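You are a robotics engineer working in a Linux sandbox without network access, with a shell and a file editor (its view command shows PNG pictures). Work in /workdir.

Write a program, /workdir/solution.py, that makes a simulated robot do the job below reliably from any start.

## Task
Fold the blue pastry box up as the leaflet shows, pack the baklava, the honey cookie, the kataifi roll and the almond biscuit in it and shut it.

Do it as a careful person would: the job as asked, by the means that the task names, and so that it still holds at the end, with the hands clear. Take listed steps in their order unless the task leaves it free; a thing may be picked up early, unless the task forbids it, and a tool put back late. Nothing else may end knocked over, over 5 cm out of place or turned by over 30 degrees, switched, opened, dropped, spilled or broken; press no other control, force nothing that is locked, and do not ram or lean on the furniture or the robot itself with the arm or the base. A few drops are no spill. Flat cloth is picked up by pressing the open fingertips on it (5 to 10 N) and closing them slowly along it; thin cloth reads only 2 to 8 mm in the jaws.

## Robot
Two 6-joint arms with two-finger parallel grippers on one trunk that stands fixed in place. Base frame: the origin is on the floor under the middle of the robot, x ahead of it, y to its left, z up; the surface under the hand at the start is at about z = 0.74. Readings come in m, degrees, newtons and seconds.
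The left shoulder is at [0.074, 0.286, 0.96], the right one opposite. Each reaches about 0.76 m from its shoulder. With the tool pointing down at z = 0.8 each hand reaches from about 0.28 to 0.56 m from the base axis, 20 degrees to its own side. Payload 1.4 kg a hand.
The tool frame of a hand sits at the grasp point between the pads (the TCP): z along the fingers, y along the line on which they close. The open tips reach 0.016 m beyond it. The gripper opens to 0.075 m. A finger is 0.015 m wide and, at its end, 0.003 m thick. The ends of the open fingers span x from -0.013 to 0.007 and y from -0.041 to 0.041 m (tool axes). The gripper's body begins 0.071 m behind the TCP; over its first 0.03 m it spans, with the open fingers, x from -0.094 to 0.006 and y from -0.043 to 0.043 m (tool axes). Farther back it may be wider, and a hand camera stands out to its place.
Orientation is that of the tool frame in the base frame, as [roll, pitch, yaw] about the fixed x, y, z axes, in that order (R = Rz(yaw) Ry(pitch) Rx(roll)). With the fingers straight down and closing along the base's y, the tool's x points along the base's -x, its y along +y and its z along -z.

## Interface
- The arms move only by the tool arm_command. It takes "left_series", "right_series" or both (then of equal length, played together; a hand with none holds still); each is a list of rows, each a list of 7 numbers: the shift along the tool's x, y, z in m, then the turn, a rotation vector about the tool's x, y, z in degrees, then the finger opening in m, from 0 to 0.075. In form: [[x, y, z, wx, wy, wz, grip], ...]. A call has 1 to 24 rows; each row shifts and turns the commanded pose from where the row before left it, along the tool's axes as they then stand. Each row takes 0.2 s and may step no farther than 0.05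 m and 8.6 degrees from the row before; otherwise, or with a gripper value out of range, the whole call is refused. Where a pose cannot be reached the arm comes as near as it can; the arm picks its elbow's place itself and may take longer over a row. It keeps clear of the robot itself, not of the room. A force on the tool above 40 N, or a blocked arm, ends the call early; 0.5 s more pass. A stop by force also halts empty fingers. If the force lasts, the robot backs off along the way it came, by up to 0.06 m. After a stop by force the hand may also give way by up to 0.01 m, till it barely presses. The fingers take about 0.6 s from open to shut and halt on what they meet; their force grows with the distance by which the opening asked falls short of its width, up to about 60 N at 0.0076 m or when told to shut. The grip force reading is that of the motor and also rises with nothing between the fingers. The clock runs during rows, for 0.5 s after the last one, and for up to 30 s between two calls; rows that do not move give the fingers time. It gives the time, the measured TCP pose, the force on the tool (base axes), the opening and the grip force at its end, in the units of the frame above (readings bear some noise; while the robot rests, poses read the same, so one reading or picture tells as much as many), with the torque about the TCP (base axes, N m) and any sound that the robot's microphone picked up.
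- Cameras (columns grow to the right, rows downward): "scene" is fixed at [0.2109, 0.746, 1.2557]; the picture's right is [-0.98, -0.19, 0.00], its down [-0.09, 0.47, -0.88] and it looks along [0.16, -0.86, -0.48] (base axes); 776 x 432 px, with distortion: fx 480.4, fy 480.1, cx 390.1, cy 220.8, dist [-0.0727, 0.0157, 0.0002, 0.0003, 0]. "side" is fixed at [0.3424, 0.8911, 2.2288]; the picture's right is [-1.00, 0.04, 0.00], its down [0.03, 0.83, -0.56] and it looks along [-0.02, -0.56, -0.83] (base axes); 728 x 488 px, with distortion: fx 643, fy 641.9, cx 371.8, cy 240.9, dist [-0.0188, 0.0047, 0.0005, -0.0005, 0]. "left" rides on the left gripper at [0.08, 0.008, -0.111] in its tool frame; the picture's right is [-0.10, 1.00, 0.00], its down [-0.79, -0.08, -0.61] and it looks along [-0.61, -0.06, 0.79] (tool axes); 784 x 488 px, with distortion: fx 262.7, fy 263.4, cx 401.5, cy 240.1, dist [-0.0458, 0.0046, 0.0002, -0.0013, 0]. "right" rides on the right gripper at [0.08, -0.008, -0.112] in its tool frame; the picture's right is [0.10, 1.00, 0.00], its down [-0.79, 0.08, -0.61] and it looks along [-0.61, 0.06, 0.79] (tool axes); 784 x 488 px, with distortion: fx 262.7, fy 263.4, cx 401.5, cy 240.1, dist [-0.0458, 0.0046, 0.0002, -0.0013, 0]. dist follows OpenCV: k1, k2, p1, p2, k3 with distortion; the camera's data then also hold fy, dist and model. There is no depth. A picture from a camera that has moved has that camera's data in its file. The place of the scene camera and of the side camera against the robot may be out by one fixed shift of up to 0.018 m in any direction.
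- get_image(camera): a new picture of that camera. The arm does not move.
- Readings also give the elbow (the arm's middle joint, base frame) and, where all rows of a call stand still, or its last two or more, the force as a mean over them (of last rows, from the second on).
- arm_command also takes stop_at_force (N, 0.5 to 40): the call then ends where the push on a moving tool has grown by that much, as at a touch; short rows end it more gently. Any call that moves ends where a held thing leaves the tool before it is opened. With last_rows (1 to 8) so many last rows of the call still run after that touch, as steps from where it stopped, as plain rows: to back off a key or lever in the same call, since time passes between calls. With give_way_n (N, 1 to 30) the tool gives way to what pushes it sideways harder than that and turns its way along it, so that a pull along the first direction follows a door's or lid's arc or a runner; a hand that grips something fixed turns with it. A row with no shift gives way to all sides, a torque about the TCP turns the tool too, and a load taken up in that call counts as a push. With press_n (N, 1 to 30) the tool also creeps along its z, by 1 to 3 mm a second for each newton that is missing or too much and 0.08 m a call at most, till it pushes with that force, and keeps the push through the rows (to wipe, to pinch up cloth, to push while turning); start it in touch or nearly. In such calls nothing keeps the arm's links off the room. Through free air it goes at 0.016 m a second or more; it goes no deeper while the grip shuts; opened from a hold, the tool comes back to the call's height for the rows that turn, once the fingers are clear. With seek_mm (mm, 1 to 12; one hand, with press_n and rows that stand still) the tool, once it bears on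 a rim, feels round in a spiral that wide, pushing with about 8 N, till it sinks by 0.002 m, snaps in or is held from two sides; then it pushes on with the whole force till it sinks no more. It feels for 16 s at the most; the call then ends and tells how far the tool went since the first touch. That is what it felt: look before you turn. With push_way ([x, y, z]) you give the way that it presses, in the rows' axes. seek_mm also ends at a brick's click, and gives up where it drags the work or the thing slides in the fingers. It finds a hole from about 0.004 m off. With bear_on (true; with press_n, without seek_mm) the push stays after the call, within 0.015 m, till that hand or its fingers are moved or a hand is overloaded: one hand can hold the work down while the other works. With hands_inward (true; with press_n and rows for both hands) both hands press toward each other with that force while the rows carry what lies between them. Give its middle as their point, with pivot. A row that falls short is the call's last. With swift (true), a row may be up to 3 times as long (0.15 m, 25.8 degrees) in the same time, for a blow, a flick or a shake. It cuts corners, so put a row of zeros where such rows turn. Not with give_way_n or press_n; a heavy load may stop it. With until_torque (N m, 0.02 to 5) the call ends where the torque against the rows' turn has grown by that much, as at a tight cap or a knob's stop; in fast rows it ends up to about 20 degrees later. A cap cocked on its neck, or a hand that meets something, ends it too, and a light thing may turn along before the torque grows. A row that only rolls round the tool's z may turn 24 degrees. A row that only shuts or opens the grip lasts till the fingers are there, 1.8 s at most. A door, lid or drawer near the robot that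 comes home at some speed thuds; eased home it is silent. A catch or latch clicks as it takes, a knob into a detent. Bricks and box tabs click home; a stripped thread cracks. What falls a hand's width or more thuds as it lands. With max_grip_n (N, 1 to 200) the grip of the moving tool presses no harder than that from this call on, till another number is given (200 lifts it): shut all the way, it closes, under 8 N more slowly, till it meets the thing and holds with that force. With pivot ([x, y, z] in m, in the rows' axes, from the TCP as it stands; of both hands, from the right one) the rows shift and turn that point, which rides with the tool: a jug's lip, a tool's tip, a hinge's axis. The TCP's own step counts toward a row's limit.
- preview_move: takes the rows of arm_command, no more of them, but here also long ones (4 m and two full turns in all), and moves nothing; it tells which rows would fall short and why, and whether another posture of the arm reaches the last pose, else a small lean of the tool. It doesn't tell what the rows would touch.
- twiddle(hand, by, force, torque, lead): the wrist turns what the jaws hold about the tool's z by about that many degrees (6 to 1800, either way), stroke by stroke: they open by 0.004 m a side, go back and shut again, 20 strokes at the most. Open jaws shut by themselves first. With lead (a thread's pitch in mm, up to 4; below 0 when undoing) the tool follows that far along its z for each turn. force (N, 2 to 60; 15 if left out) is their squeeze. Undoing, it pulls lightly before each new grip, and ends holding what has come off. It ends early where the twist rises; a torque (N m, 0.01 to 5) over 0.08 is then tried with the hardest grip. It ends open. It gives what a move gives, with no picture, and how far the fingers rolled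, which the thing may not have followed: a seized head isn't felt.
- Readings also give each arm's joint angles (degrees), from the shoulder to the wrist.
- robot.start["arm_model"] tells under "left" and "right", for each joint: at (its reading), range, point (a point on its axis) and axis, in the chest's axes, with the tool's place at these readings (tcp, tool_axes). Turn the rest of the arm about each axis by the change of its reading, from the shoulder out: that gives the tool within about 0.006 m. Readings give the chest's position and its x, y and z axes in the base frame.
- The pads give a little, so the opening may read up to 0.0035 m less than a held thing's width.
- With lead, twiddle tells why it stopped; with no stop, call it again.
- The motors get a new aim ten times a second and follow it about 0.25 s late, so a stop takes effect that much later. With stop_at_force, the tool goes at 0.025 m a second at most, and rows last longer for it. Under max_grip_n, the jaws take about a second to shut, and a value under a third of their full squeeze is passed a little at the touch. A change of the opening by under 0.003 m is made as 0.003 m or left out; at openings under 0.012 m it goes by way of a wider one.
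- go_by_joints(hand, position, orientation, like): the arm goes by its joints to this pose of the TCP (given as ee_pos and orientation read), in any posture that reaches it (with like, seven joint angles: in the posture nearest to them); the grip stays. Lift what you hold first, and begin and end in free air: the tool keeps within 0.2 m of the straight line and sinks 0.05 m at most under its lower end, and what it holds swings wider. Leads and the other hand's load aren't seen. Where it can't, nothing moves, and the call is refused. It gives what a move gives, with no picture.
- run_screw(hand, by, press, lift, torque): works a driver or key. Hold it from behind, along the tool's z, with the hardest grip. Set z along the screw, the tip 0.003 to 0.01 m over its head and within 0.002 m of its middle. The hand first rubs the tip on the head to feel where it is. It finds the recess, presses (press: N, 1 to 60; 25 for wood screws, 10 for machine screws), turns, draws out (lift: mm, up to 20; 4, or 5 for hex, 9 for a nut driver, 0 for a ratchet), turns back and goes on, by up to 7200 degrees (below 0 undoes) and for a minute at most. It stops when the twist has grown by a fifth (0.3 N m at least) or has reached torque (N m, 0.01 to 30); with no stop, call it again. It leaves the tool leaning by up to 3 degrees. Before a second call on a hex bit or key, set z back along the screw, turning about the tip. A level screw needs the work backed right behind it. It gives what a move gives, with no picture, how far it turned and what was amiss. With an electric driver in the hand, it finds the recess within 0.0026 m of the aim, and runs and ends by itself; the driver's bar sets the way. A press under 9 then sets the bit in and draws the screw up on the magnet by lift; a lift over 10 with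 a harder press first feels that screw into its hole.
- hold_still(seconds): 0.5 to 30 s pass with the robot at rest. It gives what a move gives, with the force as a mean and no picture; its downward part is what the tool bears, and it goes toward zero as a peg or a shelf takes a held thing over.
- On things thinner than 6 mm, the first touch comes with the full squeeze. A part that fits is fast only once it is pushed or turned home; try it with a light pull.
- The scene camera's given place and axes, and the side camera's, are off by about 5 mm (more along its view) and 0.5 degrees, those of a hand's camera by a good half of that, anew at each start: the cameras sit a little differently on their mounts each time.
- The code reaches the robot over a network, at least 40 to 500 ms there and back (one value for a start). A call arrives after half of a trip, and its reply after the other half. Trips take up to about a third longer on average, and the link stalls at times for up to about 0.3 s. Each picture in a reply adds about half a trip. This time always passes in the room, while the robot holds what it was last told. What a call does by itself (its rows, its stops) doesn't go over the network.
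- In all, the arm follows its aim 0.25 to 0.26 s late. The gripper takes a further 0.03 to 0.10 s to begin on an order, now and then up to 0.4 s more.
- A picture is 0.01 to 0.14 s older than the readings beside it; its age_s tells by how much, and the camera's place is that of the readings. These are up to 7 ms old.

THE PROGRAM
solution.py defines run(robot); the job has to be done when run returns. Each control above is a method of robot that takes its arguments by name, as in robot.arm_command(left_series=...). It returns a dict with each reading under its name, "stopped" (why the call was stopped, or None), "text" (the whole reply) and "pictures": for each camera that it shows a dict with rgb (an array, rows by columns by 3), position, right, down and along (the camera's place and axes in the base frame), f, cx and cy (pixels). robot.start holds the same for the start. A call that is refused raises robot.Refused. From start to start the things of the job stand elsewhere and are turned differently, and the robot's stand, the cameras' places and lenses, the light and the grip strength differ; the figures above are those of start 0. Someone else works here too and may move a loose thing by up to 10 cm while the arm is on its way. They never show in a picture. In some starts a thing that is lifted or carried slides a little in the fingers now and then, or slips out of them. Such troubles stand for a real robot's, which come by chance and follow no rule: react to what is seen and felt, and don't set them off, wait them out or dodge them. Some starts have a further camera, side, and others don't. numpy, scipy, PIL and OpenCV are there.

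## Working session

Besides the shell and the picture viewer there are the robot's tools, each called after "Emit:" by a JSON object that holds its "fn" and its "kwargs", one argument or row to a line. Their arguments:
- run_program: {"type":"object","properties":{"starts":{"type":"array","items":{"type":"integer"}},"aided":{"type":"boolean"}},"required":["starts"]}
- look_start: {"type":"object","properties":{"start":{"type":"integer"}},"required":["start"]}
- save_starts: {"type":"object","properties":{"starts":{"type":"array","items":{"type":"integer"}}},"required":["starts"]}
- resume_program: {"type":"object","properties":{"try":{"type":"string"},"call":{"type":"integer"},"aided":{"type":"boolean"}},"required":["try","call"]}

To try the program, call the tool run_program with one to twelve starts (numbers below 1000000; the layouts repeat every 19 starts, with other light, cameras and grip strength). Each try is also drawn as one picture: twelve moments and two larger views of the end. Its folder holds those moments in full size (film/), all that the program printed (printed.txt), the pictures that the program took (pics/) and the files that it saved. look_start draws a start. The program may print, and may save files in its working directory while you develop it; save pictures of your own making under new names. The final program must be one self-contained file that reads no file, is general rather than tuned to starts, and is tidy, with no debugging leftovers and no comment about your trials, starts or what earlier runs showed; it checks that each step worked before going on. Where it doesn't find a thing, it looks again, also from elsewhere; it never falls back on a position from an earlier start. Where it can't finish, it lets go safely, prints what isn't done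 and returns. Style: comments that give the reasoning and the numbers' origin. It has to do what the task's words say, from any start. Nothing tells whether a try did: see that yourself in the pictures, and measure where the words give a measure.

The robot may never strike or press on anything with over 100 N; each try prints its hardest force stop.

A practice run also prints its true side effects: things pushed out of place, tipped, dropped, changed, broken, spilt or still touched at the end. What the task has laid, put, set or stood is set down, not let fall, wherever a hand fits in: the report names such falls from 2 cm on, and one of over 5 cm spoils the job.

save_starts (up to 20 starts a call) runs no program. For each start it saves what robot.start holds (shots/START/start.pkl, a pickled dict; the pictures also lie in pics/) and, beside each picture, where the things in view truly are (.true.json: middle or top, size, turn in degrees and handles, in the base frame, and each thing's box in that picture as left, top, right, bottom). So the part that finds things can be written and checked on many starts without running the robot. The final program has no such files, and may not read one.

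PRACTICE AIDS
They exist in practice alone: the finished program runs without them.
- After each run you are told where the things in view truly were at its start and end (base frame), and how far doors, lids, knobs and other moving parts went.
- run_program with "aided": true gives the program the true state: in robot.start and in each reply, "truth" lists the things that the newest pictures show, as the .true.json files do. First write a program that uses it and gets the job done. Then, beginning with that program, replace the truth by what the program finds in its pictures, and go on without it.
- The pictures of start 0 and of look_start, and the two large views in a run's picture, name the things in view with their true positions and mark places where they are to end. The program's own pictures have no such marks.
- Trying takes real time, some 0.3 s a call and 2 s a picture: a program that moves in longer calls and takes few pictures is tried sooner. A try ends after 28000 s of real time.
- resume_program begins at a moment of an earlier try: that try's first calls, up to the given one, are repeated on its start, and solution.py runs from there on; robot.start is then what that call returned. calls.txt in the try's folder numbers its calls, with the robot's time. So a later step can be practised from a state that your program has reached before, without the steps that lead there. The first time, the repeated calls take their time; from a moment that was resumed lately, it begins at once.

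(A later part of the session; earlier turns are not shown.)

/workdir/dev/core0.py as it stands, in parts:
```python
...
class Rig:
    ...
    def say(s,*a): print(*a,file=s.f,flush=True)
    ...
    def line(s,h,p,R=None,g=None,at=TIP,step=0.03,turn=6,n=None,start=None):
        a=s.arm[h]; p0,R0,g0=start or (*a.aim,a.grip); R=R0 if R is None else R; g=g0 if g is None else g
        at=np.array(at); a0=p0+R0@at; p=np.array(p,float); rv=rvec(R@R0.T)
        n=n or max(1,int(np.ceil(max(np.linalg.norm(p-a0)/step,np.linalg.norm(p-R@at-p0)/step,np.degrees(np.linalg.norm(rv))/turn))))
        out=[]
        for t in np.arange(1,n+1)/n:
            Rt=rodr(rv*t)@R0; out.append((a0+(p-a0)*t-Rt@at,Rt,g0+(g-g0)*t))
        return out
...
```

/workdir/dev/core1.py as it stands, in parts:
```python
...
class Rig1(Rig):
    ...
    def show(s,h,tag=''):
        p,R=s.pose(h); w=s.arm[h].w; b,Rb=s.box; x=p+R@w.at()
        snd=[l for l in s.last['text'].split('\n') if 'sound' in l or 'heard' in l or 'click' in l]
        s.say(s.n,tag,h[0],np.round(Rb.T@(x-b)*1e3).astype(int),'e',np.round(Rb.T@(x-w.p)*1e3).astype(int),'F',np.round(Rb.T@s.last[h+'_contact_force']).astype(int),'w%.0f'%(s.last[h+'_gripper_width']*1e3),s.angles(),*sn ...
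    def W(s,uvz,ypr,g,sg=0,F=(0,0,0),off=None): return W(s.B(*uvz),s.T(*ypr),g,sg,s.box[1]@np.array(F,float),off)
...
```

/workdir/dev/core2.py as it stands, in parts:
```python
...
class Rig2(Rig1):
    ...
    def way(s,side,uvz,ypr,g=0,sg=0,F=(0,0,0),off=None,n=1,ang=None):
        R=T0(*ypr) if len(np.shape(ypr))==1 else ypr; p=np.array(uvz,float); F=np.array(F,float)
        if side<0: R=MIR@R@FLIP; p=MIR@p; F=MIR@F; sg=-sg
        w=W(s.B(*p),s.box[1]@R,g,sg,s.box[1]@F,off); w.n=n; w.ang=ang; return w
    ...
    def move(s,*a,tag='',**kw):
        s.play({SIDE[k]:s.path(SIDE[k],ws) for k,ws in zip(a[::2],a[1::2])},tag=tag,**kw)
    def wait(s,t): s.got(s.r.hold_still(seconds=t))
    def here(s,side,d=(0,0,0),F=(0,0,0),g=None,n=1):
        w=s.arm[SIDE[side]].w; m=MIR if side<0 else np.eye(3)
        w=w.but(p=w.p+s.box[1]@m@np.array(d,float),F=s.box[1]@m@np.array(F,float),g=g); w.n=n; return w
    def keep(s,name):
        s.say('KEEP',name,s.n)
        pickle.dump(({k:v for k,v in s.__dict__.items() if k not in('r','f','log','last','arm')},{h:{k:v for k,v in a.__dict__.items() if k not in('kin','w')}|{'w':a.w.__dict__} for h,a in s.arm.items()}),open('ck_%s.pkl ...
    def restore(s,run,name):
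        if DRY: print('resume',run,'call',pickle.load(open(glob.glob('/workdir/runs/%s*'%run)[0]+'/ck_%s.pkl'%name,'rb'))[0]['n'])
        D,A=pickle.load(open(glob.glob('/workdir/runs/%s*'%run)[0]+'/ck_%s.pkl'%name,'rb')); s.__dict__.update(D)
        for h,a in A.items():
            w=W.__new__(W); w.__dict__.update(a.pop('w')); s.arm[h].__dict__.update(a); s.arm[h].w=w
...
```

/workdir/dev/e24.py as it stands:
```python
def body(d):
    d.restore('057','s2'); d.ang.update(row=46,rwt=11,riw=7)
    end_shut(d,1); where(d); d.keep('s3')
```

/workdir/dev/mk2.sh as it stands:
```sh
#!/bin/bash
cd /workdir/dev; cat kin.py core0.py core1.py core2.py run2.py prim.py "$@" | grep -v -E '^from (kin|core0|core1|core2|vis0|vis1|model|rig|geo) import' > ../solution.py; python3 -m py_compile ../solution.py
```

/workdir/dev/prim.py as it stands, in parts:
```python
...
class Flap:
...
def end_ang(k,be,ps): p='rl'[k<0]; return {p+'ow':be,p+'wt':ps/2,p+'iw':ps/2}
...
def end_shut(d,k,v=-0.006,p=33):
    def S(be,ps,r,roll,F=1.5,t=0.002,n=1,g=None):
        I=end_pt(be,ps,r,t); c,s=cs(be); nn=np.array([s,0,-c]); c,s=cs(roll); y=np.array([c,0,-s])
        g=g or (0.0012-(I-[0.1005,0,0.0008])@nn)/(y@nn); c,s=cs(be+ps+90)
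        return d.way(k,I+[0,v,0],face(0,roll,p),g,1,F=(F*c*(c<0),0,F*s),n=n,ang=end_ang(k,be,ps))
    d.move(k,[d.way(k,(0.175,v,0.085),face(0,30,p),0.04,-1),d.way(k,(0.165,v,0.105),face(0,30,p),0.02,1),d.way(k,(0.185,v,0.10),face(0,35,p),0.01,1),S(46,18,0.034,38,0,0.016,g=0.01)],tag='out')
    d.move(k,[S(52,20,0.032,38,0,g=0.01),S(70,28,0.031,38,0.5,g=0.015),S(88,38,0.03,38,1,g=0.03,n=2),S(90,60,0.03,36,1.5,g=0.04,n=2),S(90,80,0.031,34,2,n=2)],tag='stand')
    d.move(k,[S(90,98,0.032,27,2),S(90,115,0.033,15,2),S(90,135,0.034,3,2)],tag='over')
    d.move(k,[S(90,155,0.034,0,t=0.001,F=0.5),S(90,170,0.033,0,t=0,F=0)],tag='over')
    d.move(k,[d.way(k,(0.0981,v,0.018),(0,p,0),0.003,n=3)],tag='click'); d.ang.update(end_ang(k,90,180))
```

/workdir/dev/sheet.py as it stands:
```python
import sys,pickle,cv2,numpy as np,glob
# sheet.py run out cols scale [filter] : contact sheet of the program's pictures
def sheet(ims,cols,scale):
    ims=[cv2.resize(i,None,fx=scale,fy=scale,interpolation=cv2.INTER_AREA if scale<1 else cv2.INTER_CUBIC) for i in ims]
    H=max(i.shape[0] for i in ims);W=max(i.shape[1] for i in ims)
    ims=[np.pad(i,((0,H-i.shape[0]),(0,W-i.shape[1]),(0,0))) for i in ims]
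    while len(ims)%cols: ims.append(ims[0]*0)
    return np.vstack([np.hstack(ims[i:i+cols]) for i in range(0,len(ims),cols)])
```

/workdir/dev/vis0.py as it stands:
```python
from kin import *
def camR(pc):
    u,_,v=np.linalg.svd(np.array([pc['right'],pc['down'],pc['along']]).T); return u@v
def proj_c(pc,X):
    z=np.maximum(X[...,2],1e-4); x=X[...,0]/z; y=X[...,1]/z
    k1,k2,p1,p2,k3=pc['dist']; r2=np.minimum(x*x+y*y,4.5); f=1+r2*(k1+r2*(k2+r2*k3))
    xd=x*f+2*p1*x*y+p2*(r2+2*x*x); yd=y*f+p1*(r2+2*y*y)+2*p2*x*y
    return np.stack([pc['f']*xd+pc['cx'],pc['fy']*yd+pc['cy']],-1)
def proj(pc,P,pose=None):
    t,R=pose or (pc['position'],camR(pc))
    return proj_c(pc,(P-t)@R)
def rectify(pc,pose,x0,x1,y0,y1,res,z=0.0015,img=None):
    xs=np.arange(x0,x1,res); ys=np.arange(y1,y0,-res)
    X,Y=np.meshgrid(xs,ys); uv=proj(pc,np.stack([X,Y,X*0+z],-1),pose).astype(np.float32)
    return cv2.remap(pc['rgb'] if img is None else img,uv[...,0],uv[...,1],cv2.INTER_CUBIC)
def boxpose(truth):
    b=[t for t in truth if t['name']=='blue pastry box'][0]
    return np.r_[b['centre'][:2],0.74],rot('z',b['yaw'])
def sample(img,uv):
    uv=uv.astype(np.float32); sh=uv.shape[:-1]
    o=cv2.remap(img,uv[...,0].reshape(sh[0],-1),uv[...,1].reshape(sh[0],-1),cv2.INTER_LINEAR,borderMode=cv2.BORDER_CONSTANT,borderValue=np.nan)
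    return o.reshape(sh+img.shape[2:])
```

View /workdir/runs/058_start18/film.png

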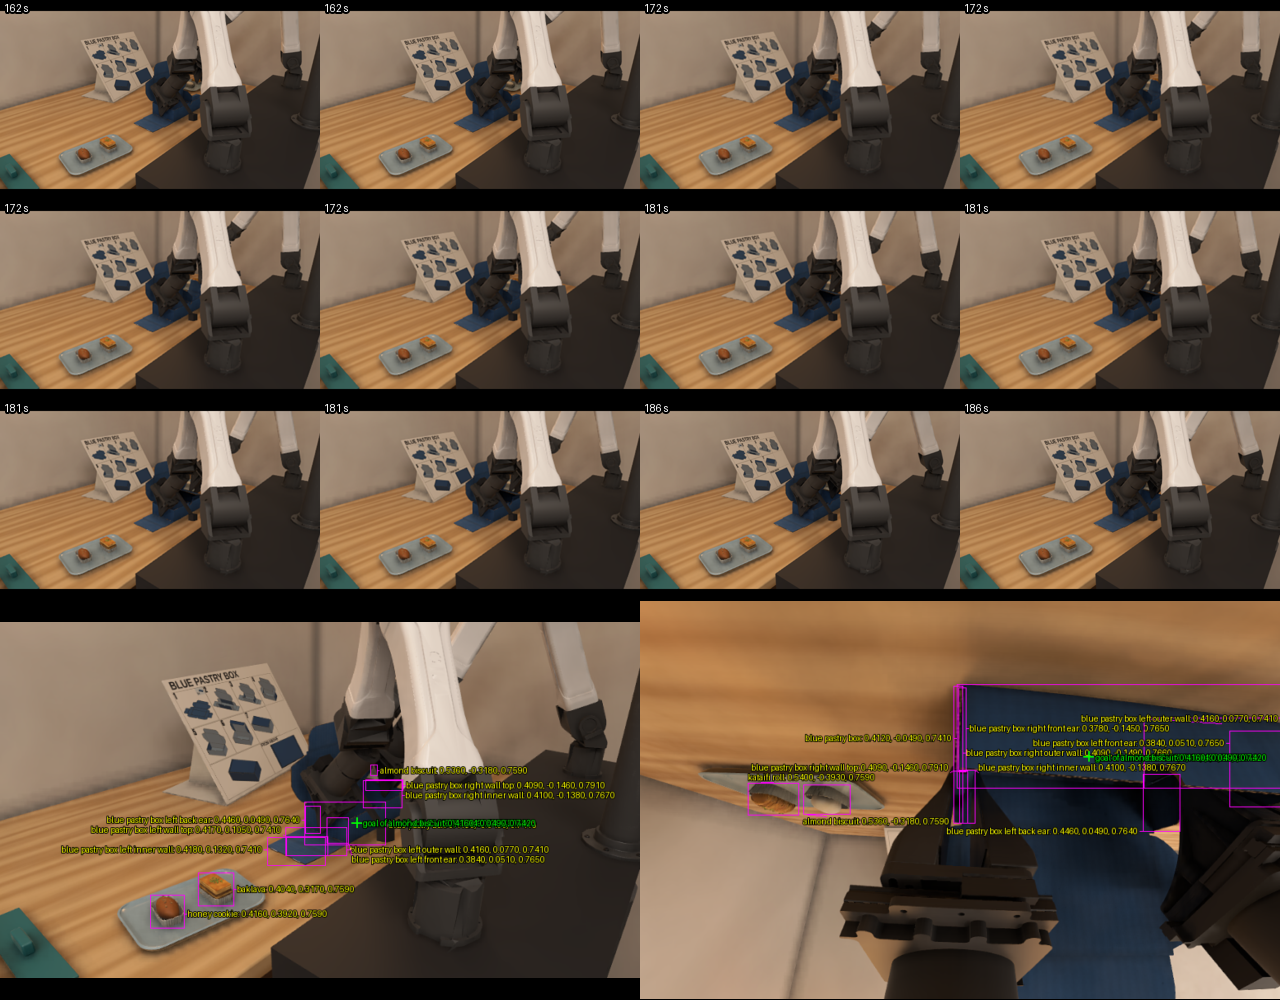

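```bash
cd /workdir && cat dev/cal0.py | head -20; python3 - <<'E'
import json
t=json.load(open('/workdir/runs/058_start18/pics/132_side.true.json')) if False else None
import pickle
L=pickle.load(open('runs/058_start18/log.pkl','rb'))
for x in L[-1][2]['truth']:
    if 'inner' in x['name'] or 'top' in x['name']: print(x)
E
ls v; cat dev/top.py
```

```text
from fit0 import *
HALF=[(0.011, -0.1031), (0.096, -0.1031), None, (0.1, -0.1016), (0.1223, -0.1001), (0.1474, -0.0858), (0.1473, -0.058), None, (0.155, -0.0512), (0.2041, -0.048), (0.2041, 0.0485), (0.155, 0.0515), None, (0.1472, 0.058), (0.1474, 0.0862), (0.1224, 0.1004), (0.105, 0.1015), None, (0.1008, 0.1073), (0.1115, 0.1148), (0.1212, 0.1268), (0.1303, 0.1424), (0.1339, 0.1509), (0.1337, 0.1888), (0.0923, 0.2034), None, (0.088, 0.21), (0.0876, 0.2348), (0.082, 0.2458), (0.0709, 0.2522), (0.0, 0.2523)]
P,N,I=outline_pts(HALF,0.003)
if __name__=='__main__':
  D=[]
  for run in ['003_start18','003_start5']:
    prev=None
    for tag,h,r,l in pickle.load(open(f'../runs/{run}/log.pkl','rb')):
      if tag=='move':
          cmd=l; pl=prev; prev=r; continue
      pc=r['pictures'][h]; b,Rb=boxpose(r['truth'])
      pose=(Rb.T@(pc['position']-b),Rb.T@camR(pc))
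      p2,ok,res,cov=fit(pc,pose,P,N,prior=(0.02,0.1))
      if ok.sum()<180 or np.median(abs(res))>0.3: continue
      t,R=b+Rb@p2[0],Rb@p2[1]
      pm=np.array(l[h+'_ee_pos']);Rm=Rot.from_euler('xyz',l[h+'_orientation'],degrees=True).as_matrix()
      Rd=R@camR(pc).T; pt=t+Rd@(pm-pc['position'])
      D.append(dict(run=run,h=h,q=np.array(l[h+'_joint angles'])[J6],t=t,R=R,pm=pm,Rm=Rm,cmd=cmd,ct=pc['position'],cR=camR(pc),qprev=np.array((pl or l)[h+'_joint angles'])[J6],F=l[h+'_contact_force'],T=l[h+'_ft_torque']))
      if run=='003_start18': print(h[0],D[-1]['q'],'dp',np.round((pt-pm)*1e3,1),'dR',np.round(np.degrees(rvec(Rd)),1),'tool dp',np.round(Rm.T@(pt-pm)*1e3,1),np.round(Rm.T@np.degrees(rvec(Rd)),1))
  pickle.dump(D,open('cal.pkl','wb'))
{'name': 'blue pastry box right wall top', 'centre': [0.409, -0.146, 0.791], 'moves': 'turns', 'axis': [-1.0, 0.03, 0.0], 'pivot': [0.409, -0.149, 0.791], 'now': 89.9, 'shut_open': [90.0, 0.0]}
{'name': 'blue pastry box right inner wall', 'centre': [0.41, -0.138, 0.767], 'handles': [[0.41, -0.133, 0.751]], 'moves': 'turns', 'axis': [-1.0, 0.03, 0.0], 'pivot': [0.41, -0.144, 0.791], 'now': 74.5, 'shut_open': [90.0, 0.0]}
{'name': 'blue pastry box left wall top', 'centre': [0.417, 0.105, 0.741], 'moves': 'turns', 'axis': [1.0, -0.03, 0.0], 'pivot': [0.417, 0.102, 0.741], 'now': 0.6, 'shut_open': [90.0, 0.0]}
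{'name': 'blue pastry box left inner wall', 'centre': [0.418, 0.132, 0.741], 'handles': [[0.418, 0.148, 0.741]], 'moves': 'turns', 'axis': [1.0, -0.03, 0.0], 'pivot': [0.417, 0.107, 0.741], 'now': -0.0, 'shut_open': [90.0, 0.0]}
a.png
all_scene.png
all_side.png
b.png
from vis0 import *
from sheet import sheet
ims=[]
for n in range(19):
    st=pickle.load(open(f'../shots/{n}/start.pkl','rb')); pc=st['pictures']['side']; res=0.0037
    xs=np.arange(1.0,0.0,-res); ys=np.arange(0.6,-0.6,-res); Y,X=np.meshgrid(ys,xs)
    uv=proj(pc,np.stack([X,Y,X*0+0.74],-1)).astype(np.float32); im=cv2.remap(pc['rgb'],uv[...,0],uv[...,1],cv2.INTER_LINEAR); im=(255*(im/255.)**0.7).astype(np.uint8)
    for x in (0.2,0.4,0.6,0.8):
        for y in np.arange(-0.4,0.41,0.2): cv2.circle(im,(int((0.6-y)/res),int((1-x)/res)),2,(255,0,0),-1)
    cv2.putText(im,str(n),(5,20),0,0.7,(255,255,0),2); ims.append(im)
cv2.imwrite('../v/a.png',sheet(ims,5,1)[...,::-1])
```

```bash
cd /workdir/dev && cat vis0.py fit0.py cal1.py mkcal.py; python3 -c "
import numpy as np,cv2
m=np.load('mean.npy'); print(m.shape,m.dtype,m.max())"
```

```text
from kin import *
def camR(pc):
    u,_,v=np.linalg.svd(np.array([pc['right'],pc['down'],pc['along']]).T); return u@v
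def proj_c(pc,X):
    z=np.maximum(X[...,2],1e-4); x=X[...,0]/z; y=X[...,1]/z
    k1,k2,p1,p2,k3=pc['dist']; r2=np.minimum(x*x+y*y,4.5); f=1+r2*(k1+r2*(k2+r2*k3))
    xd=x*f+2*p1*x*y+p2*(r2+2*x*x); yd=y*f+p1*(r2+2*y*y)+2*p2*x*y
    return np.stack([pc['f']*xd+pc['cx'],pc['fy']*yd+pc['cy']],-1)
def proj(pc,P,pose=None):
    t,R=pose or (pc['position'],camR(pc))
    return proj_c(pc,(P-t)@R)
def rectify(pc,pose,x0,x1,y0,y1,res,z=0.0015,img=None):
    xs=np.arange(x0,x1,res); ys=np.arange(y1,y0,-res)
    X,Y=np.meshgrid(xs,ys); uv=proj(pc,np.stack([X,Y,X*0+z],-1),pose).astype(np.float32)
    return cv2.remap(pc['rgb'] if img is None else img,uv[...,0],uv[...,1],cv2.INTER_CUBIC)
def boxpose(truth):
    b=[t for t in truth if t['name']=='blue pastry box'][0]
    return np.r_[b['centre'][:2],0.74],rot('z',b['yaw'])
def sample(img,uv):
    uv=uv.astype(np.float32); sh=uv.shape[:-1]
    o=cv2.remap(img,uv[...,0].reshape(sh[0],-1),uv[...,1].reshape(sh[0],-1),cv2.INTER_LINEAR,borderMode=cv2.BORDER_CONSTANT,borderValue=np.nan)
    return o.reshape(sh+img.shape[2:])
from vis0 import *
HALF=[(0.011,-0.103),(0.098,-0.103),(0.098,-0.1015),(0.122,-0.1015),(0.1445,-0.088),(0.1445,-0.058),None,(0.1465,-0.0535),(0.153,-0.0535),None,(0.155,-0.051),(0.2045,-0.050),(0.2045,0.05),(0.155,0.051),None,(0.1445,0.058),(0.1445,0.088),(0.122,0.1015),(0.105,0.1015),None,(0.1,0.112),(0.118,0.13),(0.129,0.16),(0.129,0.195),(0.0925,0.203),None,(0.09,0.208),(0.09,0.24),(0.078,0.252),(0,0.252)]
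def outline_pts(half,step=0.004):
    P=[];N=[];I=[]
    for i,(a,b) in enumerate(zip(half[:-1],half[1:])):
        if a is None or b is None: continue
        a=np.array(a);b=np.array(b);L=np.linalg.norm(b-a)
        if L<0.003: continue
        n=max(1,int(L/step)); d=(b-a)/L
        for t in (np.arange(n)+0.5)/n:
            for s in (1,-1):
                p=a+(b-a)*t; P.append([s*p[0],p[1],0.0015]);N.append([s*d[1],-d[0],0]);I.append(i)
    return np.array(P),np.array(N),np.array(I)
def blueness(rgb):
    f=cv2.GaussianBlur(rgb.astype(np.float32),(0,0),0.7)
    return np.dstack([(f[...,2]-f[...,0])/(f.sum(-1)+30),f[...,0]-f[...,2]])
def fit(pc,pose,P,N,ranges=(40,30,20,12,8,5,4,3,3),prior=(0.01,0.06)):
    B=blueness(pc['rgb']); t,R=pose; t0,R0=pose
    for rg in ranges:
        uv=proj(pc,P,(t,R)); T=np.cross([0,0,1.],N)
        tu=proj(pc,P+T*1e-3,(t,R))-uv; n=np.c_[tu[:,1],-tu[:,0]]; n/=np.linalg.norm(n,axis=1)[:,None]+1e-12
        n*=np.sign(((proj(pc,P+N*1e-3,(t,R))-uv)*n).sum(1))[:,None]
        s=np.arange(-rg-3,rg+3.01,0.5)
        S=sample(B,uv[:,None]+n[:,None]*s[None,:,None])
        g=S[:,7:-5,1]-S[:,5:-7,1]
        good=(S[:,:-12,0]>0.03)&(S[:,12:,0]<-0.12)
        g=np.where(good,g,0); g=np.nan_to_num(g)*(1-0.3*abs(s[6:-6])/rg)
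        k=g.argmax(1); ok=(g.max(1)>8)&(((P-t)@R)[:,2]>0.03)
        # sub-pixel: half level crossing of R-B
        d=np.zeros(len(P))
        for i in np.nonzero(ok)[0]:
            w=S[i,k[i]:k[i]+13,1]; m=(w[:2].mean()+w[-2:].mean())/2
            d[i]=s[k[i]]-0.25+0.5*np.clip((w[-2:].mean()-w)/(w[-2:].mean()-w[:2].mean()),0,1).sum()
        tgt=uv+n*d[:,None]; ok&=np.isfinite(d)
        for it in range(4):
            def res(x):
                return ((proj(pc,P[ok],(t+x[:3],rodr(x[3:])@R))-tgt[ok])*n[ok]).sum(1)
            r=res(np.zeros(6)); Jm=np.array([(res(e*1e-5)-r)/1e-5 for e in np.eye(6)]).T
            sc=max(0.5,rg/5); w=1/(1+(r/sc)**2)/sc**2/4
            W=np.diag([1/prior[0]**2]*3+[1/prior[1]**2]*3)
            x=-np.linalg.solve(Jm.T@(Jm*w[:,None])+W,Jm.T@(w*r)+W@np.r_[t-t0,rvec(R@R0.T)])
            t=t+x[:3];R=rodr(x[3:])@R
    cov=np.linalg.inv(Jm.T@(Jm*w[:,None])+W)
    return (t,R),ok,r,cov
if __name__=='__main__':
    import sys
    P,N,I=outline_pts(HALF); ims=[];out=[]
    for run in ['003_start18','003_start5']:
      for tag,h,r,l in [x for x in pickle.load(open(f'../runs/{run}/log.pkl','rb')) if x[0]=='cal']:
        pc=r['pictures'][h]; b,Rb=boxpose(r['truth'])
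        pose=(Rb.T@(pc['position']-b),Rb.T@camR(pc))
        p2,ok,res,cov=fit(pc,pose,P,N)
        if ok.sum()>130 and np.median(abs(res))<1.0:
            im=rectify(pc,p2,-0.22,0.22,-0.12,0.27,0.00025).astype(np.float32)
            m=(im.max(-1)>60)&(np.ptp(im,axis=-1)>20)
            m=cv2.erode(m.astype(np.uint8),np.ones((1,1)))
            bad=cv2.dilate(cv2.morphologyEx(1-m,cv2.MORPH_OPEN,np.ones((15,15))),np.ones((15,15)))
            ims.append((im*(1-bad[...,None]),1-bad))
            if len(ims)==1: A=ims[0][0];Wt=ims[0][1].astype(float)
            else: A=A+ims[-1][0];Wt=Wt+ims[-1][1]; ims[-1]=0
    print(len(ims))
    A=(A+A[:,::-1])/(Wt+Wt[:,::-1]+1e-6)[...,None]
    np.save('mean.npy',A)
    im=A.clip(0,255).astype(np.uint8).copy()
    for u in np.arange(0,0.22,0.01): cv2.line(im,(int((u+0.22)/0.00025),0),(int((u+0.22)/0.00025),2000),(255,255,0) if round(u*100)%5==0 else (120,120,120))
    for v in np.arange(-0.12,0.27,0.01): cv2.line(im,(0,int((0.27-v)/0.00025)),(2000,int((0.27-v)/0.00025)),(255,255,0) if round(v*100)%5==0 else (120,120,120))
    for p in P: cv2.circle(im,(int((p[0]+0.22)/0.00025),int((0.27-p[1])/0.00025)),2,(255,0,0),-1)
    cv2.imwrite('../v/a.png',im[:,840:,::-1])
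from kin import *
from scipy.optimize import least_squares
D=pickle.load(open('cal.pkl','rb'))
st=pickle.load(open('../shots/0/start.pkl','rb'))
K={h:Kin(st,h) for h in ('left','right')}
def grav(k,q):
    p,R,P,A=k.fk(q,True)
    coms=[(P[1]+P[2])/2,(P[2]+P[3])/2,(P[3]+P[4])/2,P[5],p+R@[-0.04,0,-0.1]]; m=[1.24,0.85,0.46,0.35,0.55]
    tau=np.zeros(6)
    for j in range(1,6):
        for i in range(j-1,5): tau[j]+=A[j]@np.cross(coms[i]-P[j],[0,0,-9.81*m[i]])
    return tau
for d in D:
    k=K[d['h']]; q=np.radians(d['q']); d['tau']=grav(k,q)
    qc,_=k.ik(*d['cmd'],q); d['lag']=qc-q
    p,R,P,A=k.fk(q,True); c=d['ct']
    Jm=np.vstack([np.cross(A,c-P).T,A.T]); d['J']=Jm
    d['e']=np.r_[d['t']-c,rvec(d['R']@d['cR'].T)]
    # all-link twists
    cols=[]
    Rl=np.eye(3); frames=[(np.eye(3),P[0])]
    for i in range(6):
        Rl=Rl@rodr(k.ax[i]*(q[i]-k.q0[i])); frames.append((Rl,P[min(i+1,5)] if i<5 else c))
    frames[-1]=(d['cR'],c)
    d['L']=[np.block([[F,np.cross(F.T,c-o).T],[np.zeros((3,3)),F]]) for F,o in frames]
def design(d,parts):
    M=[];S=[]
    if 'off' in parts: M.append(d['J']);S+=[0.05]*6
    if 'grav' in parts: M.append(d['J']*d['tau']);S+=[0.02]*6
    if 'sgn' in parts: M.append(d['J']*np.tanh(d['tau']/0.05));S+=[0.02]*6
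    if 'scale' in parts: M.append(d['J']*(np.radians(d['q'])-np.radians([40,45,80,45,90,0])));S+=[0.03]*6
    if 'lag' in parts: M.append(d['J']*d['lag']);S+=[1]*6
    if 'dir' in parts: M.append(d['J']*np.sign(d['q']-d['qprev']));S+=[0.01]*6
    if 'base' in parts: M.append(d['L'][0]);S+=[0.01]*3+[0.03]*3
    if 'cam' in parts: M.append(d['L'][6]);S+=[0.01]*3+[0.03]*3
    if 'links' in parts:
        for i in range(1,6): M.append(d['L'][i]);S+=[0.005]*3+[0.03]*3
    return np.hstack(M),np.array(S)
w=np.array([1/0.0005]*3+[1/0.003]*3)
if __name__=='__main__':
 for parts in [['off','cam'],['off','cam','base'],['off','cam','grav'],['off','cam','base','grav'],['off','cam','base','grav','dir'],['off','cam','base','grav','scale'],['off','cam','base','links'],['off','cam','base','links','grav'],['off','cam','base','links','grav','dir','scale']]:
  print(parts)
  for run in ['003_start18','003_start5']:
    for h in ('right','left'):
        G=[d for d in D if d['run']==run and d['h']==h]
        A=[design(d,parts)[0]*w[:,None] for d in G]; S=design(G[0],parts)[1]; E=[d['e']*w for d in G]
        def solve(idx):
            a=np.vstack([A[i] for i in idx]);e=np.concatenate([E[i] for i in idx])
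            return np.linalg.solve(a.T@a+np.diag(1/S**2),a.T@e)
        loo=np.array([(E[i]-A[i]@solve([j for j in range(len(G)) if j!=i]))/w for i in range(len(G))])
        x=solve(range(len(G)))
        print('   ',run[-2:],h[0],len(G),'loo mm',np.round(loo[:,:3].std(0)*1e3,1),'deg',np.round(np.degrees(loo[:,3:].std(0)),2), np.round(x*1e3).astype(int) if len(x)<=30 and 'base' in parts and 'grav' in parts else '')
# dev only: calibration of a start from a calibration run, with the true blank pose
from cal1 import *
from core0 import *
out={}
for h in ('left','right'):
    G=[d for d in D if d['run']=='003_start18' and d['h']==h]
    a=Arm(st,h); a.kin=K[h]
    def res(x):
        a.par=x; o=[x/PRIOR]
        for d in G:
            q=np.radians(d['q']); p,R=a.true_fk(q,np.sign(d['q']-d['qprev'])); pn,Rn=a.kin.fk(q)
            t,Rc=a.camera(p,R)
            o.append(np.r_[t-d['t'],rvec(Rc@d['R'].T)]*w)
        return np.concatenate(o)
    r=least_squares(res,np.zeros(len(PRIOR)),loss='soft_l1',f_scale=2); out[h]=r.x
    print(h,np.round(r.x*1e3,1),(r.fun[len(PRIOR):].reshape(-1,6)/w).std(0))
pickle.dump(out,open('par18.pkl','wb'))
(1560, 1760, 3) float64 176.41333098115558
```

```bash
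cd /workdir/dev && python3 - <<'E'
import numpy as np,cv2
A=np.load('mean.npy'); im=(255*(A.clip(0,255)/180.)**0.7).clip(0,255).astype(np.uint8)
u0,u1,v0,v1=0.08,0.22,-0.065,0.065
im=im[int((0.27-v1)/0.00025):int((0.27-v0)/0.00025),int((u0+0.22)/0.00025):int((u1+0.22)/0.00025)].copy()
im=cv2.resize(im,None,fx=1.6,fy=1.6)
for u in (0.1,0.15,0.2,0.21): cv2.line(im,(int((u-u0)/0.00025*1.6),0),(int((u-u0)/0.00025*1.6),30),(255,255,0))
cv2.imwrite('../v/a.png',im[...,::-1])
E
```

```text
(no output)
```

View /workdir/v/a.png

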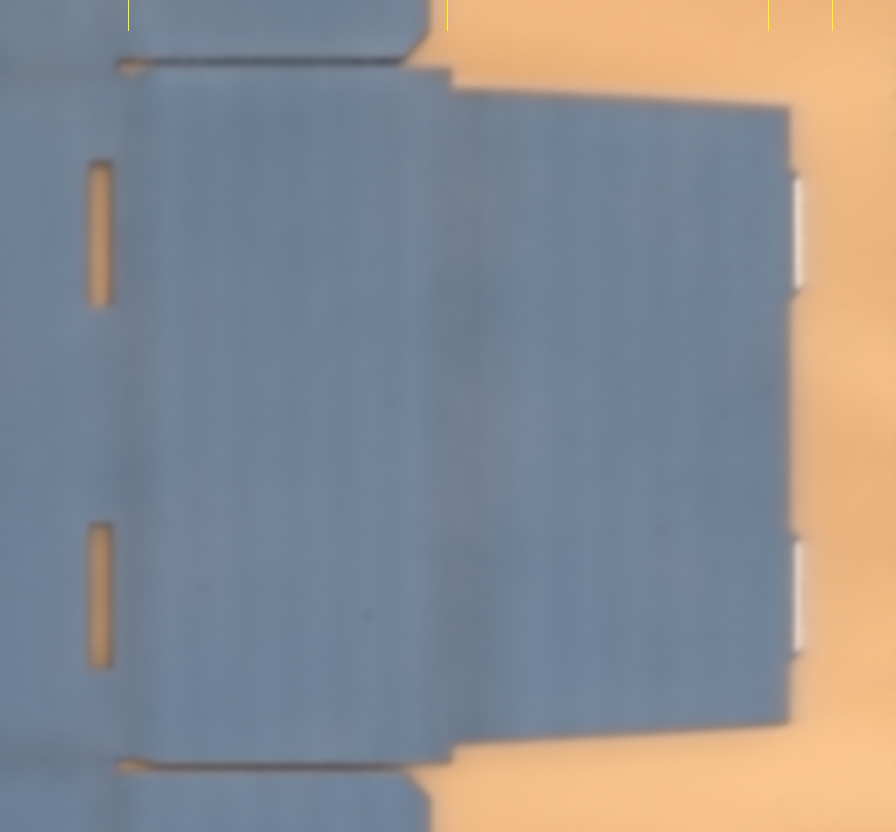

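```bash
cd /workdir/dev && python3 - <<'E'
s=open('prim.py').read()
i=s.index("    d.move(k,[S(90,98,0.032,27,2)")
s=s[:i]+'''    d.move(k,[S(90,98,0.034,27,2),S(90,115,0.037,15,2),S(90,135,0.040,3,2)],tag='over'); d.keep('s25')
    d.move(k,[S(90,152,0.042,0,t=0.001,F=0.5,n=2)],tag='over')
    d.move(k,[S(90,162,0.042,0,t=0.001,F=0,n=1)],tag='over')
    C=lambda g,dv=0,n=1: d.way(k,(0.0981,v+dv,0.011),(0,p,0),g,n=n)
    d.move(k,[C(0.008),C(0.002),C(0.002)],tag='click')
    d.move(k,[C(0.0),C(0.0)],tag='click')
    d.ang.update(end_ang(k,90,180))
'''
open('prim.py','w').write(s)
s=open('core1.py').read()
s=s.replace("'w%.0f'%(s.last[h+'_gripper_width']*1e3)","'w%.0f/%.0f'%(s.last[h+'_gripper_width']*1e3,s.last[h+'_gripper_force'])")
open('core1.py','w').write(s)
E
./mk2.sh e24.py && python3 dry2.py
```

```text
resume 057 call 86
out (6): l:lfe -4 f-1_1 0;
stand (8): l:lfe -4 f-1_1 0; r:riw -2 f1_1 2;
over (5): l:lfe -4 f-1_1 0; r:row 1 f-1_1 4; r:rwt 2 f-1_1 4;
over (2): l:lfe -4 f-1_1 0; r:row 0 f-1_1 1; r:rwt 1 f-1_1 1;
over (1): l:lfe -4 f-1_1 0; r:row 0 f-1_1 0; r:rwt 1 f-1_1 0;
click (3): l:lfe -4 f-1_1 0; r:row -2 f-1_1 2; r:rwt -2 f-1_2 2; r:riw -4 f1_1 0; r:rfe -2 f1_1 2;
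click (2): l:lfe -4 f-1_1 0; r:row -3 f-1_1 0; r:rwt -3 f-1_2 0; r:riw -3 f1_1 0; r:rfe -3 f1_1 0;
dry run over, 10 s
```

Emit:
{"fn": "resume_program", "kwargs": {
  "try": "057_start18",
  "call": 86,
  "aided": true
}}

```text
start 18: the program ran to its end; ended at 189 s after 8 calls; force stops 0; side effects: sweet box is still touched; sweet box left front ear is still touched; sweet box left back ear is still touched; sweet box right side is still touched; sweet box right inner is still touched; sweet box left side is still touched; picture: runs/059_start18/film.png
truly, at the start (base frame, m): blue pastry box middle [0.408, -0.043, 0.741], turned -97.0 degrees; baklava middle [0.404, 0.317, 0.759], turned -5.0 degrees; blue pastry box inside top [0.412, -0.043, 0.742], turned -97.0 degrees; honey cookie middle [0.416, 0.392, 0.759], turned -12.0 degrees; kataifi roll middle [0.54, -0.393, 0.759], turned -2.0 degrees; almond biscuit middle [0.536, -0.318, 0.759], turned 5.0 degrees; blue pastry box right front ear middle [0.316, -0.153, 0.741], turned to -0.0 degrees (shut 90.0, open 0.0); blue pastry box right outer wall middle [0.392, -0.168, 0.741], turned to 0.0 degrees (shut 90.0, open 0.0); blue pastry box front wall middle [0.331, -0.033, 0.741], turned to 0.0 degrees (shut 90.0, open 0.0); blue pastry box right wall top middle [0.388, -0.195, 0.741], turned to 0.0 degrees (shut 90.0, open 0.0); blue pastry box left front ear middle [0.348, 0.088, 0.741], turned to -0.0 degrees (shut 90.0, open 0.0); blue pastry box right inner wall middle [0.385, -0.221, 0.741], turned to 0.0 degrees (shut 90.0, open 0.0); blue pastry box right back ear middle [0.469, -0.173, 0.741], turned to 0.0 degrees (shut 90.0, open 0.0); blue pastry box left outer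 wall middle [0.424, 0.082, 0.741], turned to 0.0 degrees (shut 90.0, open 0.0); blue pastry box left wall top middle [0.428, 0.109, 0.741], turned to 0.0 degrees (shut 90.0, open 0.0); blue pastry box back wall middle [0.486, -0.053, 0.741], turned to -0.0 degrees (shut 90.0, open 0.0)
truly, at the end (base frame, m): blue pastry box middle [0.413, -0.048, 0.741], turned -92.0 degrees; baklava middle [0.404, 0.317, 0.759], turned -5.0 degrees; blue pastry box inside top [0.417, -0.048, 0.742], turned -92.0 degrees; honey cookie middle [0.416, 0.392, 0.759], turned -12.0 degrees; kataifi roll middle [0.54, -0.393, 0.759], turned -2.0 degrees; almond biscuit middle [0.536, -0.318, 0.759], turned 5.0 degrees; blue pastry box right inner wall middle [0.41, -0.145, 0.768], turned to 107.3 degrees (shut 90.0, open 0.0); blue pastry box right outer wall middle [0.41, -0.149, 0.766], turned to 89.9 degrees (shut 90.0, open 0.0); blue pastry box right wall top middle [0.41, -0.147, 0.792], turned to 73.0 degrees (shut 90.0, open 0.0); blue pastry box right front ear middle [0.379, -0.146, 0.765], turned to 89.5 degrees (shut 90.0, open 0.0); blue pastry box left back ear middle [0.446, 0.049, 0.764], turned to 89.8 degrees (shut 90.0, open 0.0); blue pastry box left outer wall middle [0.416, 0.078, 0.741], turned to 0.0 degrees (shut 90.0, open 0.0); blue pastry box left front ear middle [0.384, 0.051, 0.765], turned to 89.8 degrees (shut 90.0, open 0.0); blue pastry box right back ear middle [0.44, -0.148, 0.764], turned to 89.5 degrees (shut 90.0, open 0.0); blue pastry box left wall top middle [0.417, 0.105, 0.741], turned to 0.6 degrees (shut 90.0, open 0.0); blue pastry box left inner wall middle [0.418, 0.132, 0.741], turned to -0.0 degrees (shut 90.0, open 0.0)
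truly, parts that move: blue pastry box right front ear turns from 90 (shut) to 0 (open) degrees: -0 at the start, -0 to 100.6 on the way, 89.5 at the end; blue pastry box right outer wall turns from 90 (shut) to 0 (open) degrees: 0 at the start, 0 to 90.6 on the way, 89.9 at the end; blue pastry box front wall turns from 90 (shut) to 0 (open) degrees: 0 at the start, 0 to 0 on the way, 0 at the end; blue pastry box right wall top turns from 90 (shut) to 0 (open) degrees: 0 at the start, 0 to 102.9 on the way, 73 at the end; blue pastry box left front ear turns from 90 (shut) to 0 (open) degrees: -0 at the start, -0 to 89.9 on the way, 89.8 at the end; blue pastry box right inner wall turns from 90 (shut) to 0 (open) degrees: 0 at the start, 0 to 107.3 on the way, 107.3 at the end; blue pastry box right back ear turns from 90 (shut) to 0 (open) degrees: 0 at the start, 0 to 92.5 on the way, 89.5 at the end; blue pastry box left outer wall turns from 90 (shut) to 0 (open) degrees: 0 at the start, 0 to 0.3 on the way, 0 at the end
```

```bash
cd /workdir && cat $(ls -d runs/*|tail -1)/log.txt
```

```text
87 out r [168  -5  62] e [ 0  1 -2] F [0 0 2] w10/0  ~bw=91
88 stand r [68 -6 61] e [ 1  0 -2] F [ 1 -1  2] w40/0  rwt=54 riw=19 ~bw=91 row=90 rbe=92
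89 over r [66 -8 24] e [ 0 -2 -3] F [ 2 -2  2] w36/0  riw=27 rwt=103 rfe=94 ~bw=91
KEEP s25 89
90 over r [74 -5 16] e [-1  1  0] F [ 1 -2  2] w27/1  riw=45 ~bw=91
91 over r [81 -4 14] e [0 2 1] F [0 0 2] w19/3  riw=59 rfe=92 ~bw=91
92 click r [98 -2 14] e [-1  4  3] F [-1  1  2] w6/32  box(0.413 -0.048 0.741 y-92 t0) riw=107 rwt=73 rfe=90 ~bw=90 rbe=90
93 click r [98 -3 14] e [-1  3  3] F [-1  0  0] w6/52  ~bw=90
94 snap side   ~bw=90
KEEP s3 94
```

```bash
cd /workdir/dev && cat > e24.py <<'E'
def body(d):
    d.restore('059','s3'); d.ang.update(row=90,rwt=90,riw=90)
    d.move(1,[d.here(1,g=0.006),d.here(1,g=0.006,n=2)],tag='ease')
    d.move(1,[d.here(1,g=0.009),d.here(1,g=0.009,n=2)],tag='ease')
    d.move(1,[d.here(1,g=0.013),d.here(1,g=0.013,n=2)],tag='ease')
    d.move(1,[d.here(1,g=0.03),d.here(1,g=0.03,n=2)],tag='ease'); d.wait(1); d.show('right')
    for x in d.log: d.say(x[2]['text'].split('\n')[-1])
E
./mk2.sh e24.py
```

```text
(no output)
```

Emit:
{"fn": "resume_program", "kwargs": {
  "try": "059_start18",
  "call": 8,
  "aided": true
}}

```text
start 18: the program ran to its end; ended at 27 s after 5 calls; force stops 0; side effects: sweet box is still touched; sweet box right back ear is still touched; picture: runs/060_start18/film.png
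truly, at the start (base frame, m): blue pastry box middle [0.408, -0.043, 0.741], turned -97.0 degrees; baklava middle [0.404, 0.317, 0.759], turned -5.0 degrees; blue pastry box inside top [0.412, -0.043, 0.742], turned -97.0 degrees; honey cookie middle [0.416, 0.392, 0.759], turned -12.0 degrees; kataifi roll middle [0.54, -0.393, 0.759], turned -2.0 degrees; almond biscuit middle [0.536, -0.318, 0.759], turned 5.0 degrees; blue pastry box right front ear middle [0.316, -0.153, 0.741], turned to -0.0 degrees (shut 90.0, open 0.0); blue pastry box right outer wall middle [0.392, -0.168, 0.741], turned to 0.0 degrees (shut 90.0, open 0.0); blue pastry box front wall middle [0.331, -0.033, 0.741], turned to 0.0 degrees (shut 90.0, open 0.0); blue pastry box right wall top middle [0.388, -0.195, 0.741], turned to 0.0 degrees (shut 90.0, open 0.0); blue pastry box left front ear middle [0.348, 0.088, 0.741], turned to -0.0 degrees (shut 90.0, open 0.0); blue pastry box right inner wall middle [0.385, -0.221, 0.741], turned to 0.0 degrees (shut 90.0, open 0.0); blue pastry box right back ear middle [0.469, -0.173, 0.741], turned to 0.0 degrees (shut 90.0, open 0.0); blue pastry box left outer wall middle [0.424, 0.082, 0.741], turned to 0.0 degrees (shut 90.0, open 0.0); blue pastry box left wall top middle [0.428, 0.109, 0.741], turned to 0.0 degrees (shut 90.0, open 0.0); blue pastry box back wall middle [0.486, -0.053, 0.741], turned to -0.0 degrees (shut 90.0, open 0.0)
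truly, at the end (base frame, m): blue pastry box middle [0.409, -0.042, 0.741], turned -96.0 degrees; baklava middle [0.404, 0.317, 0.759], turned -5.0 degrees; blue pastry box inside top [0.413, -0.042, 0.742], turned -96.0 degrees; honey cookie middle [0.416, 0.392, 0.759], turned -12.0 degrees; kataifi roll middle [0.54, -0.393, 0.759], turned -2.0 degrees; almond biscuit middle [0.536, -0.318, 0.759], turned 5.0 degrees; blue pastry box right back ear middle [0.465, -0.162, 0.766], turned to 50.1 degrees (shut 90.0, open 0.0); blue pastry box right outer wall middle [0.395, -0.167, 0.741], turned to 0.2 degrees (shut 90.0, open 0.0); blue pastry box left outer wall middle [0.424, 0.083, 0.741], turned to 0.4 degrees (shut 90.0, open 0.0); blue pastry box right wall top middle [0.392, -0.194, 0.741], turned to 0.0 degrees (shut 90.0, open 0.0); blue pastry box front wall middle [0.332, -0.033, 0.741], turned to 0.4 degrees (shut 90.0, open 0.0); blue pastry box right lid wing middle [0.547, -0.169, 0.778], turned to 0.1 degrees (shut 90.0, open 0.0); blue pastry box right inner wall middle [0.389, -0.221, 0.741], turned to 0.0 degrees (shut 90.0, open 0.0); blue pastry box left front ear middle [0.347, 0.088, 0.741], turned to 0.1 degrees (shut 90.0, open 0.0); blue pastry box left wall top middle [0.427, 0.111, 0.741], turned to -0.0 degrees (shut 90.0, open 0.0); blue pastry box back wall middle [0.486, -0.05, 0.75], turned to 21.3 degrees (shut 90.0, open 0.0)
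truly, parts that move: blue pastry box right front ear turns from 90 (shut) to 0 (open) degrees: -0 at the start, -0 to -0 on the way, -0 at the end; blue pastry box right outer wall turns from 90 (shut) to 0 (open) degrees: 0 at the start, 0 to 0.2 on the way, 0.2 at the end; blue pastry box front wall turns from 90 (shut) to 0 (open) degrees: 0 at the start, 0 to 0.4 on the way, 0.4 at the end; blue pastry box right wall top turns from 90 (shut) to 0 (open) degrees: 0 at the start, 0 to 0 on the way, 0 at the end; blue pastry box left front ear turns from 90 (shut) to 0 (open) degrees: -0 at the start, -0 to 0.1 on the way, 0.1 at the end; blue pastry box right inner wall turns from 90 (shut) to 0 (open) degrees: 0 at the start, 0 to 0 on the way, 0 at the end; blue pastry box right back ear turns from 90 (shut) to 0 (open) degrees: 0 at the start, 0 to 69.2 on the way, 50.1 at the end; blue pastry box left outer wall turns from 90 (shut) to 0 (open) degrees: 0 at the start, 0 to 0.4 on the way, 0.4 at the end
```

```bash
cd /workdir && cat $(ls -d runs/*|tail -1)/log.txt; tail -3 runs/059_start18/calls.txt | cut -c1-200
```

```text
95 ease r [106  46  28] e [ 7 53 17] F [1 0 2] w6/1  box(0.409 -0.042 0.741 y-96 t0) rbe=59 row=0 rwt=0 riw=0 lfe=0 bw=23
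96 ease r [104  45  27] e [ 5 52 16] F [ 3 -3  2] w8/0  rbe=63
97 ease r [100  44  27] e [ 1 52 16] F [1 1 0] w13/0  rbe=69
98 ease r [100  43  27] e [ 0 50 16] F [0 0 0] w30/1  rbe=50 bw=21
99  r [100  43  27] e [ 0 50 16] F [0 0 0] w30/0 
chest axes: [[1.0, 0.0, 0.0002], [0.0, 1.0, 0.0], [-0.0002, 0.0, 1.0]]
chest axes: [[1.0, 0.0, 0.0003], [0.0, 1.0, 0.0], [-0.0003, 0.0, 1.0]]
chest axes: [[1.0, 0.0, 0.0003], [0.0, 1.0, 0.0], [-0.0003, 0.0, 1.0]]
chest axes: [[1.0, 0.0, 0.0003], [0.0, 1.0, 0.0], [-0.0003, 0.0, 1.0]]
chest axes: [[1.0, 0.0, 0.0003], [0.0, 1.0, 0.0], [-0.0003, 0.0, 1.0]]
92 188.0 s arm_command
93 189.0 s arm_command
94 189.1 s get_image
```

Emit:
{"fn": "resume_program", "kwargs": {
  "try": "059_start18",
  "call": 94,
  "aided": true
}}

```text
start 18: the program ran to its end; ended at 196 s after 5 calls; force stops 0; side effects: sweet box is still touched; sweet box left front ear is still touched; sweet box left back ear is still touched; sweet box left side is still touched; picture: runs/061_start18/film.png
truly, at the start (base frame, m): blue pastry box middle [0.408, -0.043, 0.741], turned -97.0 degrees; baklava middle [0.404, 0.317, 0.759], turned -5.0 degrees; blue pastry box inside top [0.412, -0.043, 0.742], turned -97.0 degrees; honey cookie middle [0.416, 0.392, 0.759], turned -12.0 degrees; kataifi roll middle [0.54, -0.393, 0.759], turned -2.0 degrees; almond biscuit middle [0.536, -0.318, 0.759], turned 5.0 degrees; blue pastry box right front ear middle [0.316, -0.153, 0.741], turned to -0.0 degrees (shut 90.0, open 0.0); blue pastry box right outer wall middle [0.392, -0.168, 0.741], turned to 0.0 degrees (shut 90.0, open 0.0); blue pastry box front wall middle [0.331, -0.033, 0.741], turned to 0.0 degrees (shut 90.0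, open 0.0); blue pastry box right wall top middle [0.388, -0.195, 0.741], turned to 0.0 degrees (shut 90.0, open 0.0); blue pastry box left front ear middle [0.348, 0.088, 0.741], turned to -0.0 degrees (shut 90.0, open 0.0); blue pastry box right inner wall middle [0.385, -0.221, 0.741], turned to 0.0 degrees (shut 90.0, open 0.0); blue pastry box right back ear middle [0.469, -0.173, 0.741], turned to 0.0 degrees (shut 90.0, open 0.0); blue pastry box left outer wall middle [0.424, 0.082, 0.741], turned to 0.0 degrees (shut 90.0, open 0.0); blue pastry box left wall top middle [0.428, 0.109, 0.741], turned to 0.0 degrees (shut 90.0, open 0.0); blue pastry box back wall middle [0.486, -0.053, 0.741], turned to -0.0 degrees (shut 90.0, open 0.0)
truly, at the end (base frame, m): blue pastry box middle [0.413, -0.048, 0.741], turned -92.0 degrees; baklava middle [0.404, 0.317, 0.759], turned -5.0 degrees; blue pastry box inside top [0.417, -0.048, 0.742], turned -92.0 degrees; honey cookie middle [0.416, 0.392, 0.759], turned -12.0 degrees; kataifi roll middle [0.54, -0.393, 0.759], turned -2.0 degrees; almond biscuit middle [0.536, -0.318, 0.759], turned 5.0 degrees; blue pastry box right inner wall middle [0.41, -0.144, 0.768], turned to 105.0 degrees (shut 90.0, open 0.0); blue pastry box right outer wall middle [0.41, -0.149, 0.767], turned to 89.6 degrees (shut 90.0, open 0.0); blue pastry box right front ear middle [0.379, -0.146, 0.766], turned to 89.5 degrees (shut 90.0, open 0.0); blue pastry box right wall top middle [0.41, -0.147, 0.792], turned to 73.2 degrees (shut 90.0, open 0.0); blue pastry box left back ear middle [0.446, 0.049, 0.764], turned to 89.9 degrees (shut 90.0, open 0.0); blue pastry box left outer wall middle [0.417, 0.078, 0.741], turned to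 0.2 degrees (shut 90.0, open 0.0); blue pastry box left front ear middle [0.385, 0.051, 0.765], turned to 89.8 degrees (shut 90.0, open 0.0); blue pastry box right back ear middle [0.44, -0.148, 0.765], turned to 89.5 degrees (shut 90.0, open 0.0); blue pastry box left wall top middle [0.417, 0.105, 0.741], turned to 0.6 degrees (shut 90.0, open 0.0); blue pastry box left inner wall middle [0.418, 0.132, 0.741], turned to -0.0 degrees (shut 90.0, open 0.0)
truly, parts that move: blue pastry box right front ear turns from 90 (shut) to 0 (open) degrees: -0 at the start, -0 to 100.6 on the way, 89.5 at the end; blue pastry box right outer wall turns from 90 (shut) to 0 (open) degrees: 0 at the start, 0 to 90.6 on the way, 89.6 at the end; blue pastry box front wall turns from 90 (shut) to 0 (open) degrees: 0 at the start, 0 to 0 on the way, 0 at the end; blue pastry box right wall top turns from 90 (shut) to 0 (open) degrees: 0 at the start, 0 to 102.9 on the way, 73.2 at the end; blue pastry box left front ear turns from 90 (shut) to 0 (open) degrees: -0 at the start, -0 to 89.9 on the way, 89.8 at the end; blue pastry box right inner wall turns from 90 (shut) to 0 (open) degrees: 0 at the start, 0 to 107.4 on the way, 105 at the end; blue pastry box right back ear turns from 90 (shut) to 0 (open) degrees: 0 at the start, 0 to 92.5 on the way, 89.5 at the end; blue pastry box left outer wall turns from 90 (shut) to 0 (open) degrees: 0 at the start, 0 to 0.3 on the way, 0.2 at the end
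```

```bash
cd /workdir && cat $(ls -d runs/*|tail -1)/log.txt | head -5; python3 - <<'E'
import pickle,glob
for r in ('059','061'):
  L=pickle.load(open(glob.glob('runs/%s*'%r)[0]+'/log.pkl','rb'))
  for x in L:
    if x[0]=='move': print([l for l in x[2]['text'].split('\n') if not l.startswith(('left_','right_','chest','clock','right joints','left joints'))], [k for k in x[2] if not k.startswith(('left','right','chest'))])
E
```

```text
95 ease r [99 -4 14] e [-1  3  3] F [0 1 1] w6/6  ~bw=91
96 ease r [98 -4 13] e [-1  3  2] F [0 1 0] w9/0  riw=105 ~bw=91
97 ease r [98 -5 13] e [-1  2  2] F [-1  1  0] w13/0  ~bw=91
98 ease r [97 -5 13] e [-2  2  2] F [1 2 0] w30/0  ~bw=91
99  r [97 -6 13] e [-2  2  2] F [0 1 1] w30/0  ~bw=91
[] ['stopped', 'text', 'clock', 'truth']
[] ['stopped', 'text', 'clock', 'truth']
[] ['stopped', 'text', 'clock', 'truth']
[] ['stopped', 'text', 'clock', 'truth']
[] ['stopped', 'text', 'clock', 'truth']
[] ['stopped', 'text', 'clock', 'truth']
[] ['stopped', 'text', 'clock', 'truth']
[] ['stopped', 'text', 'clock', 'truth']
[] ['stopped', 'text', 'clock', 'truth']
[] ['stopped', 'text', 'clock', 'truth']
[] ['stopped', 'text', 'clock', 'truth']
[] ['stopped', 'text', 'clock', 'truth']
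```

```bash
cd /workdir/dev && cat > e24.py <<'E'
def body(d):
    d.restore('059','s3'); d.ang.update(row=90,rwt=90,riw=90)
    d.move(1,[d.here(1,g=0.0055),d.here(1,g=0.0055,n=2)],tag='ease')
    d.move(1,[d.here(1,(0,0,-0.003),F=(0,0,-6),n=3)],tag='down')
    d.move(1,[d.here(1,(0,0,-0.003),F=(0,0,-14),n=3)],tag='down')
    d.move(1,[d.here(1,g=0.013),d.here(1,g=0.013,n=2)],tag='ease')
    d.move(1,[d.here(1,g=0.03),d.here(1,g=0.03,n=2)],tag='ease'); d.wait(1); d.show('right')
    for x in d.log: d.say([l for l in x[2]['text'].split('\n') if not l.startswith(('left','right','chest','clock'))])
E
./mk2.sh e24.py
```

```text
(no output)
```

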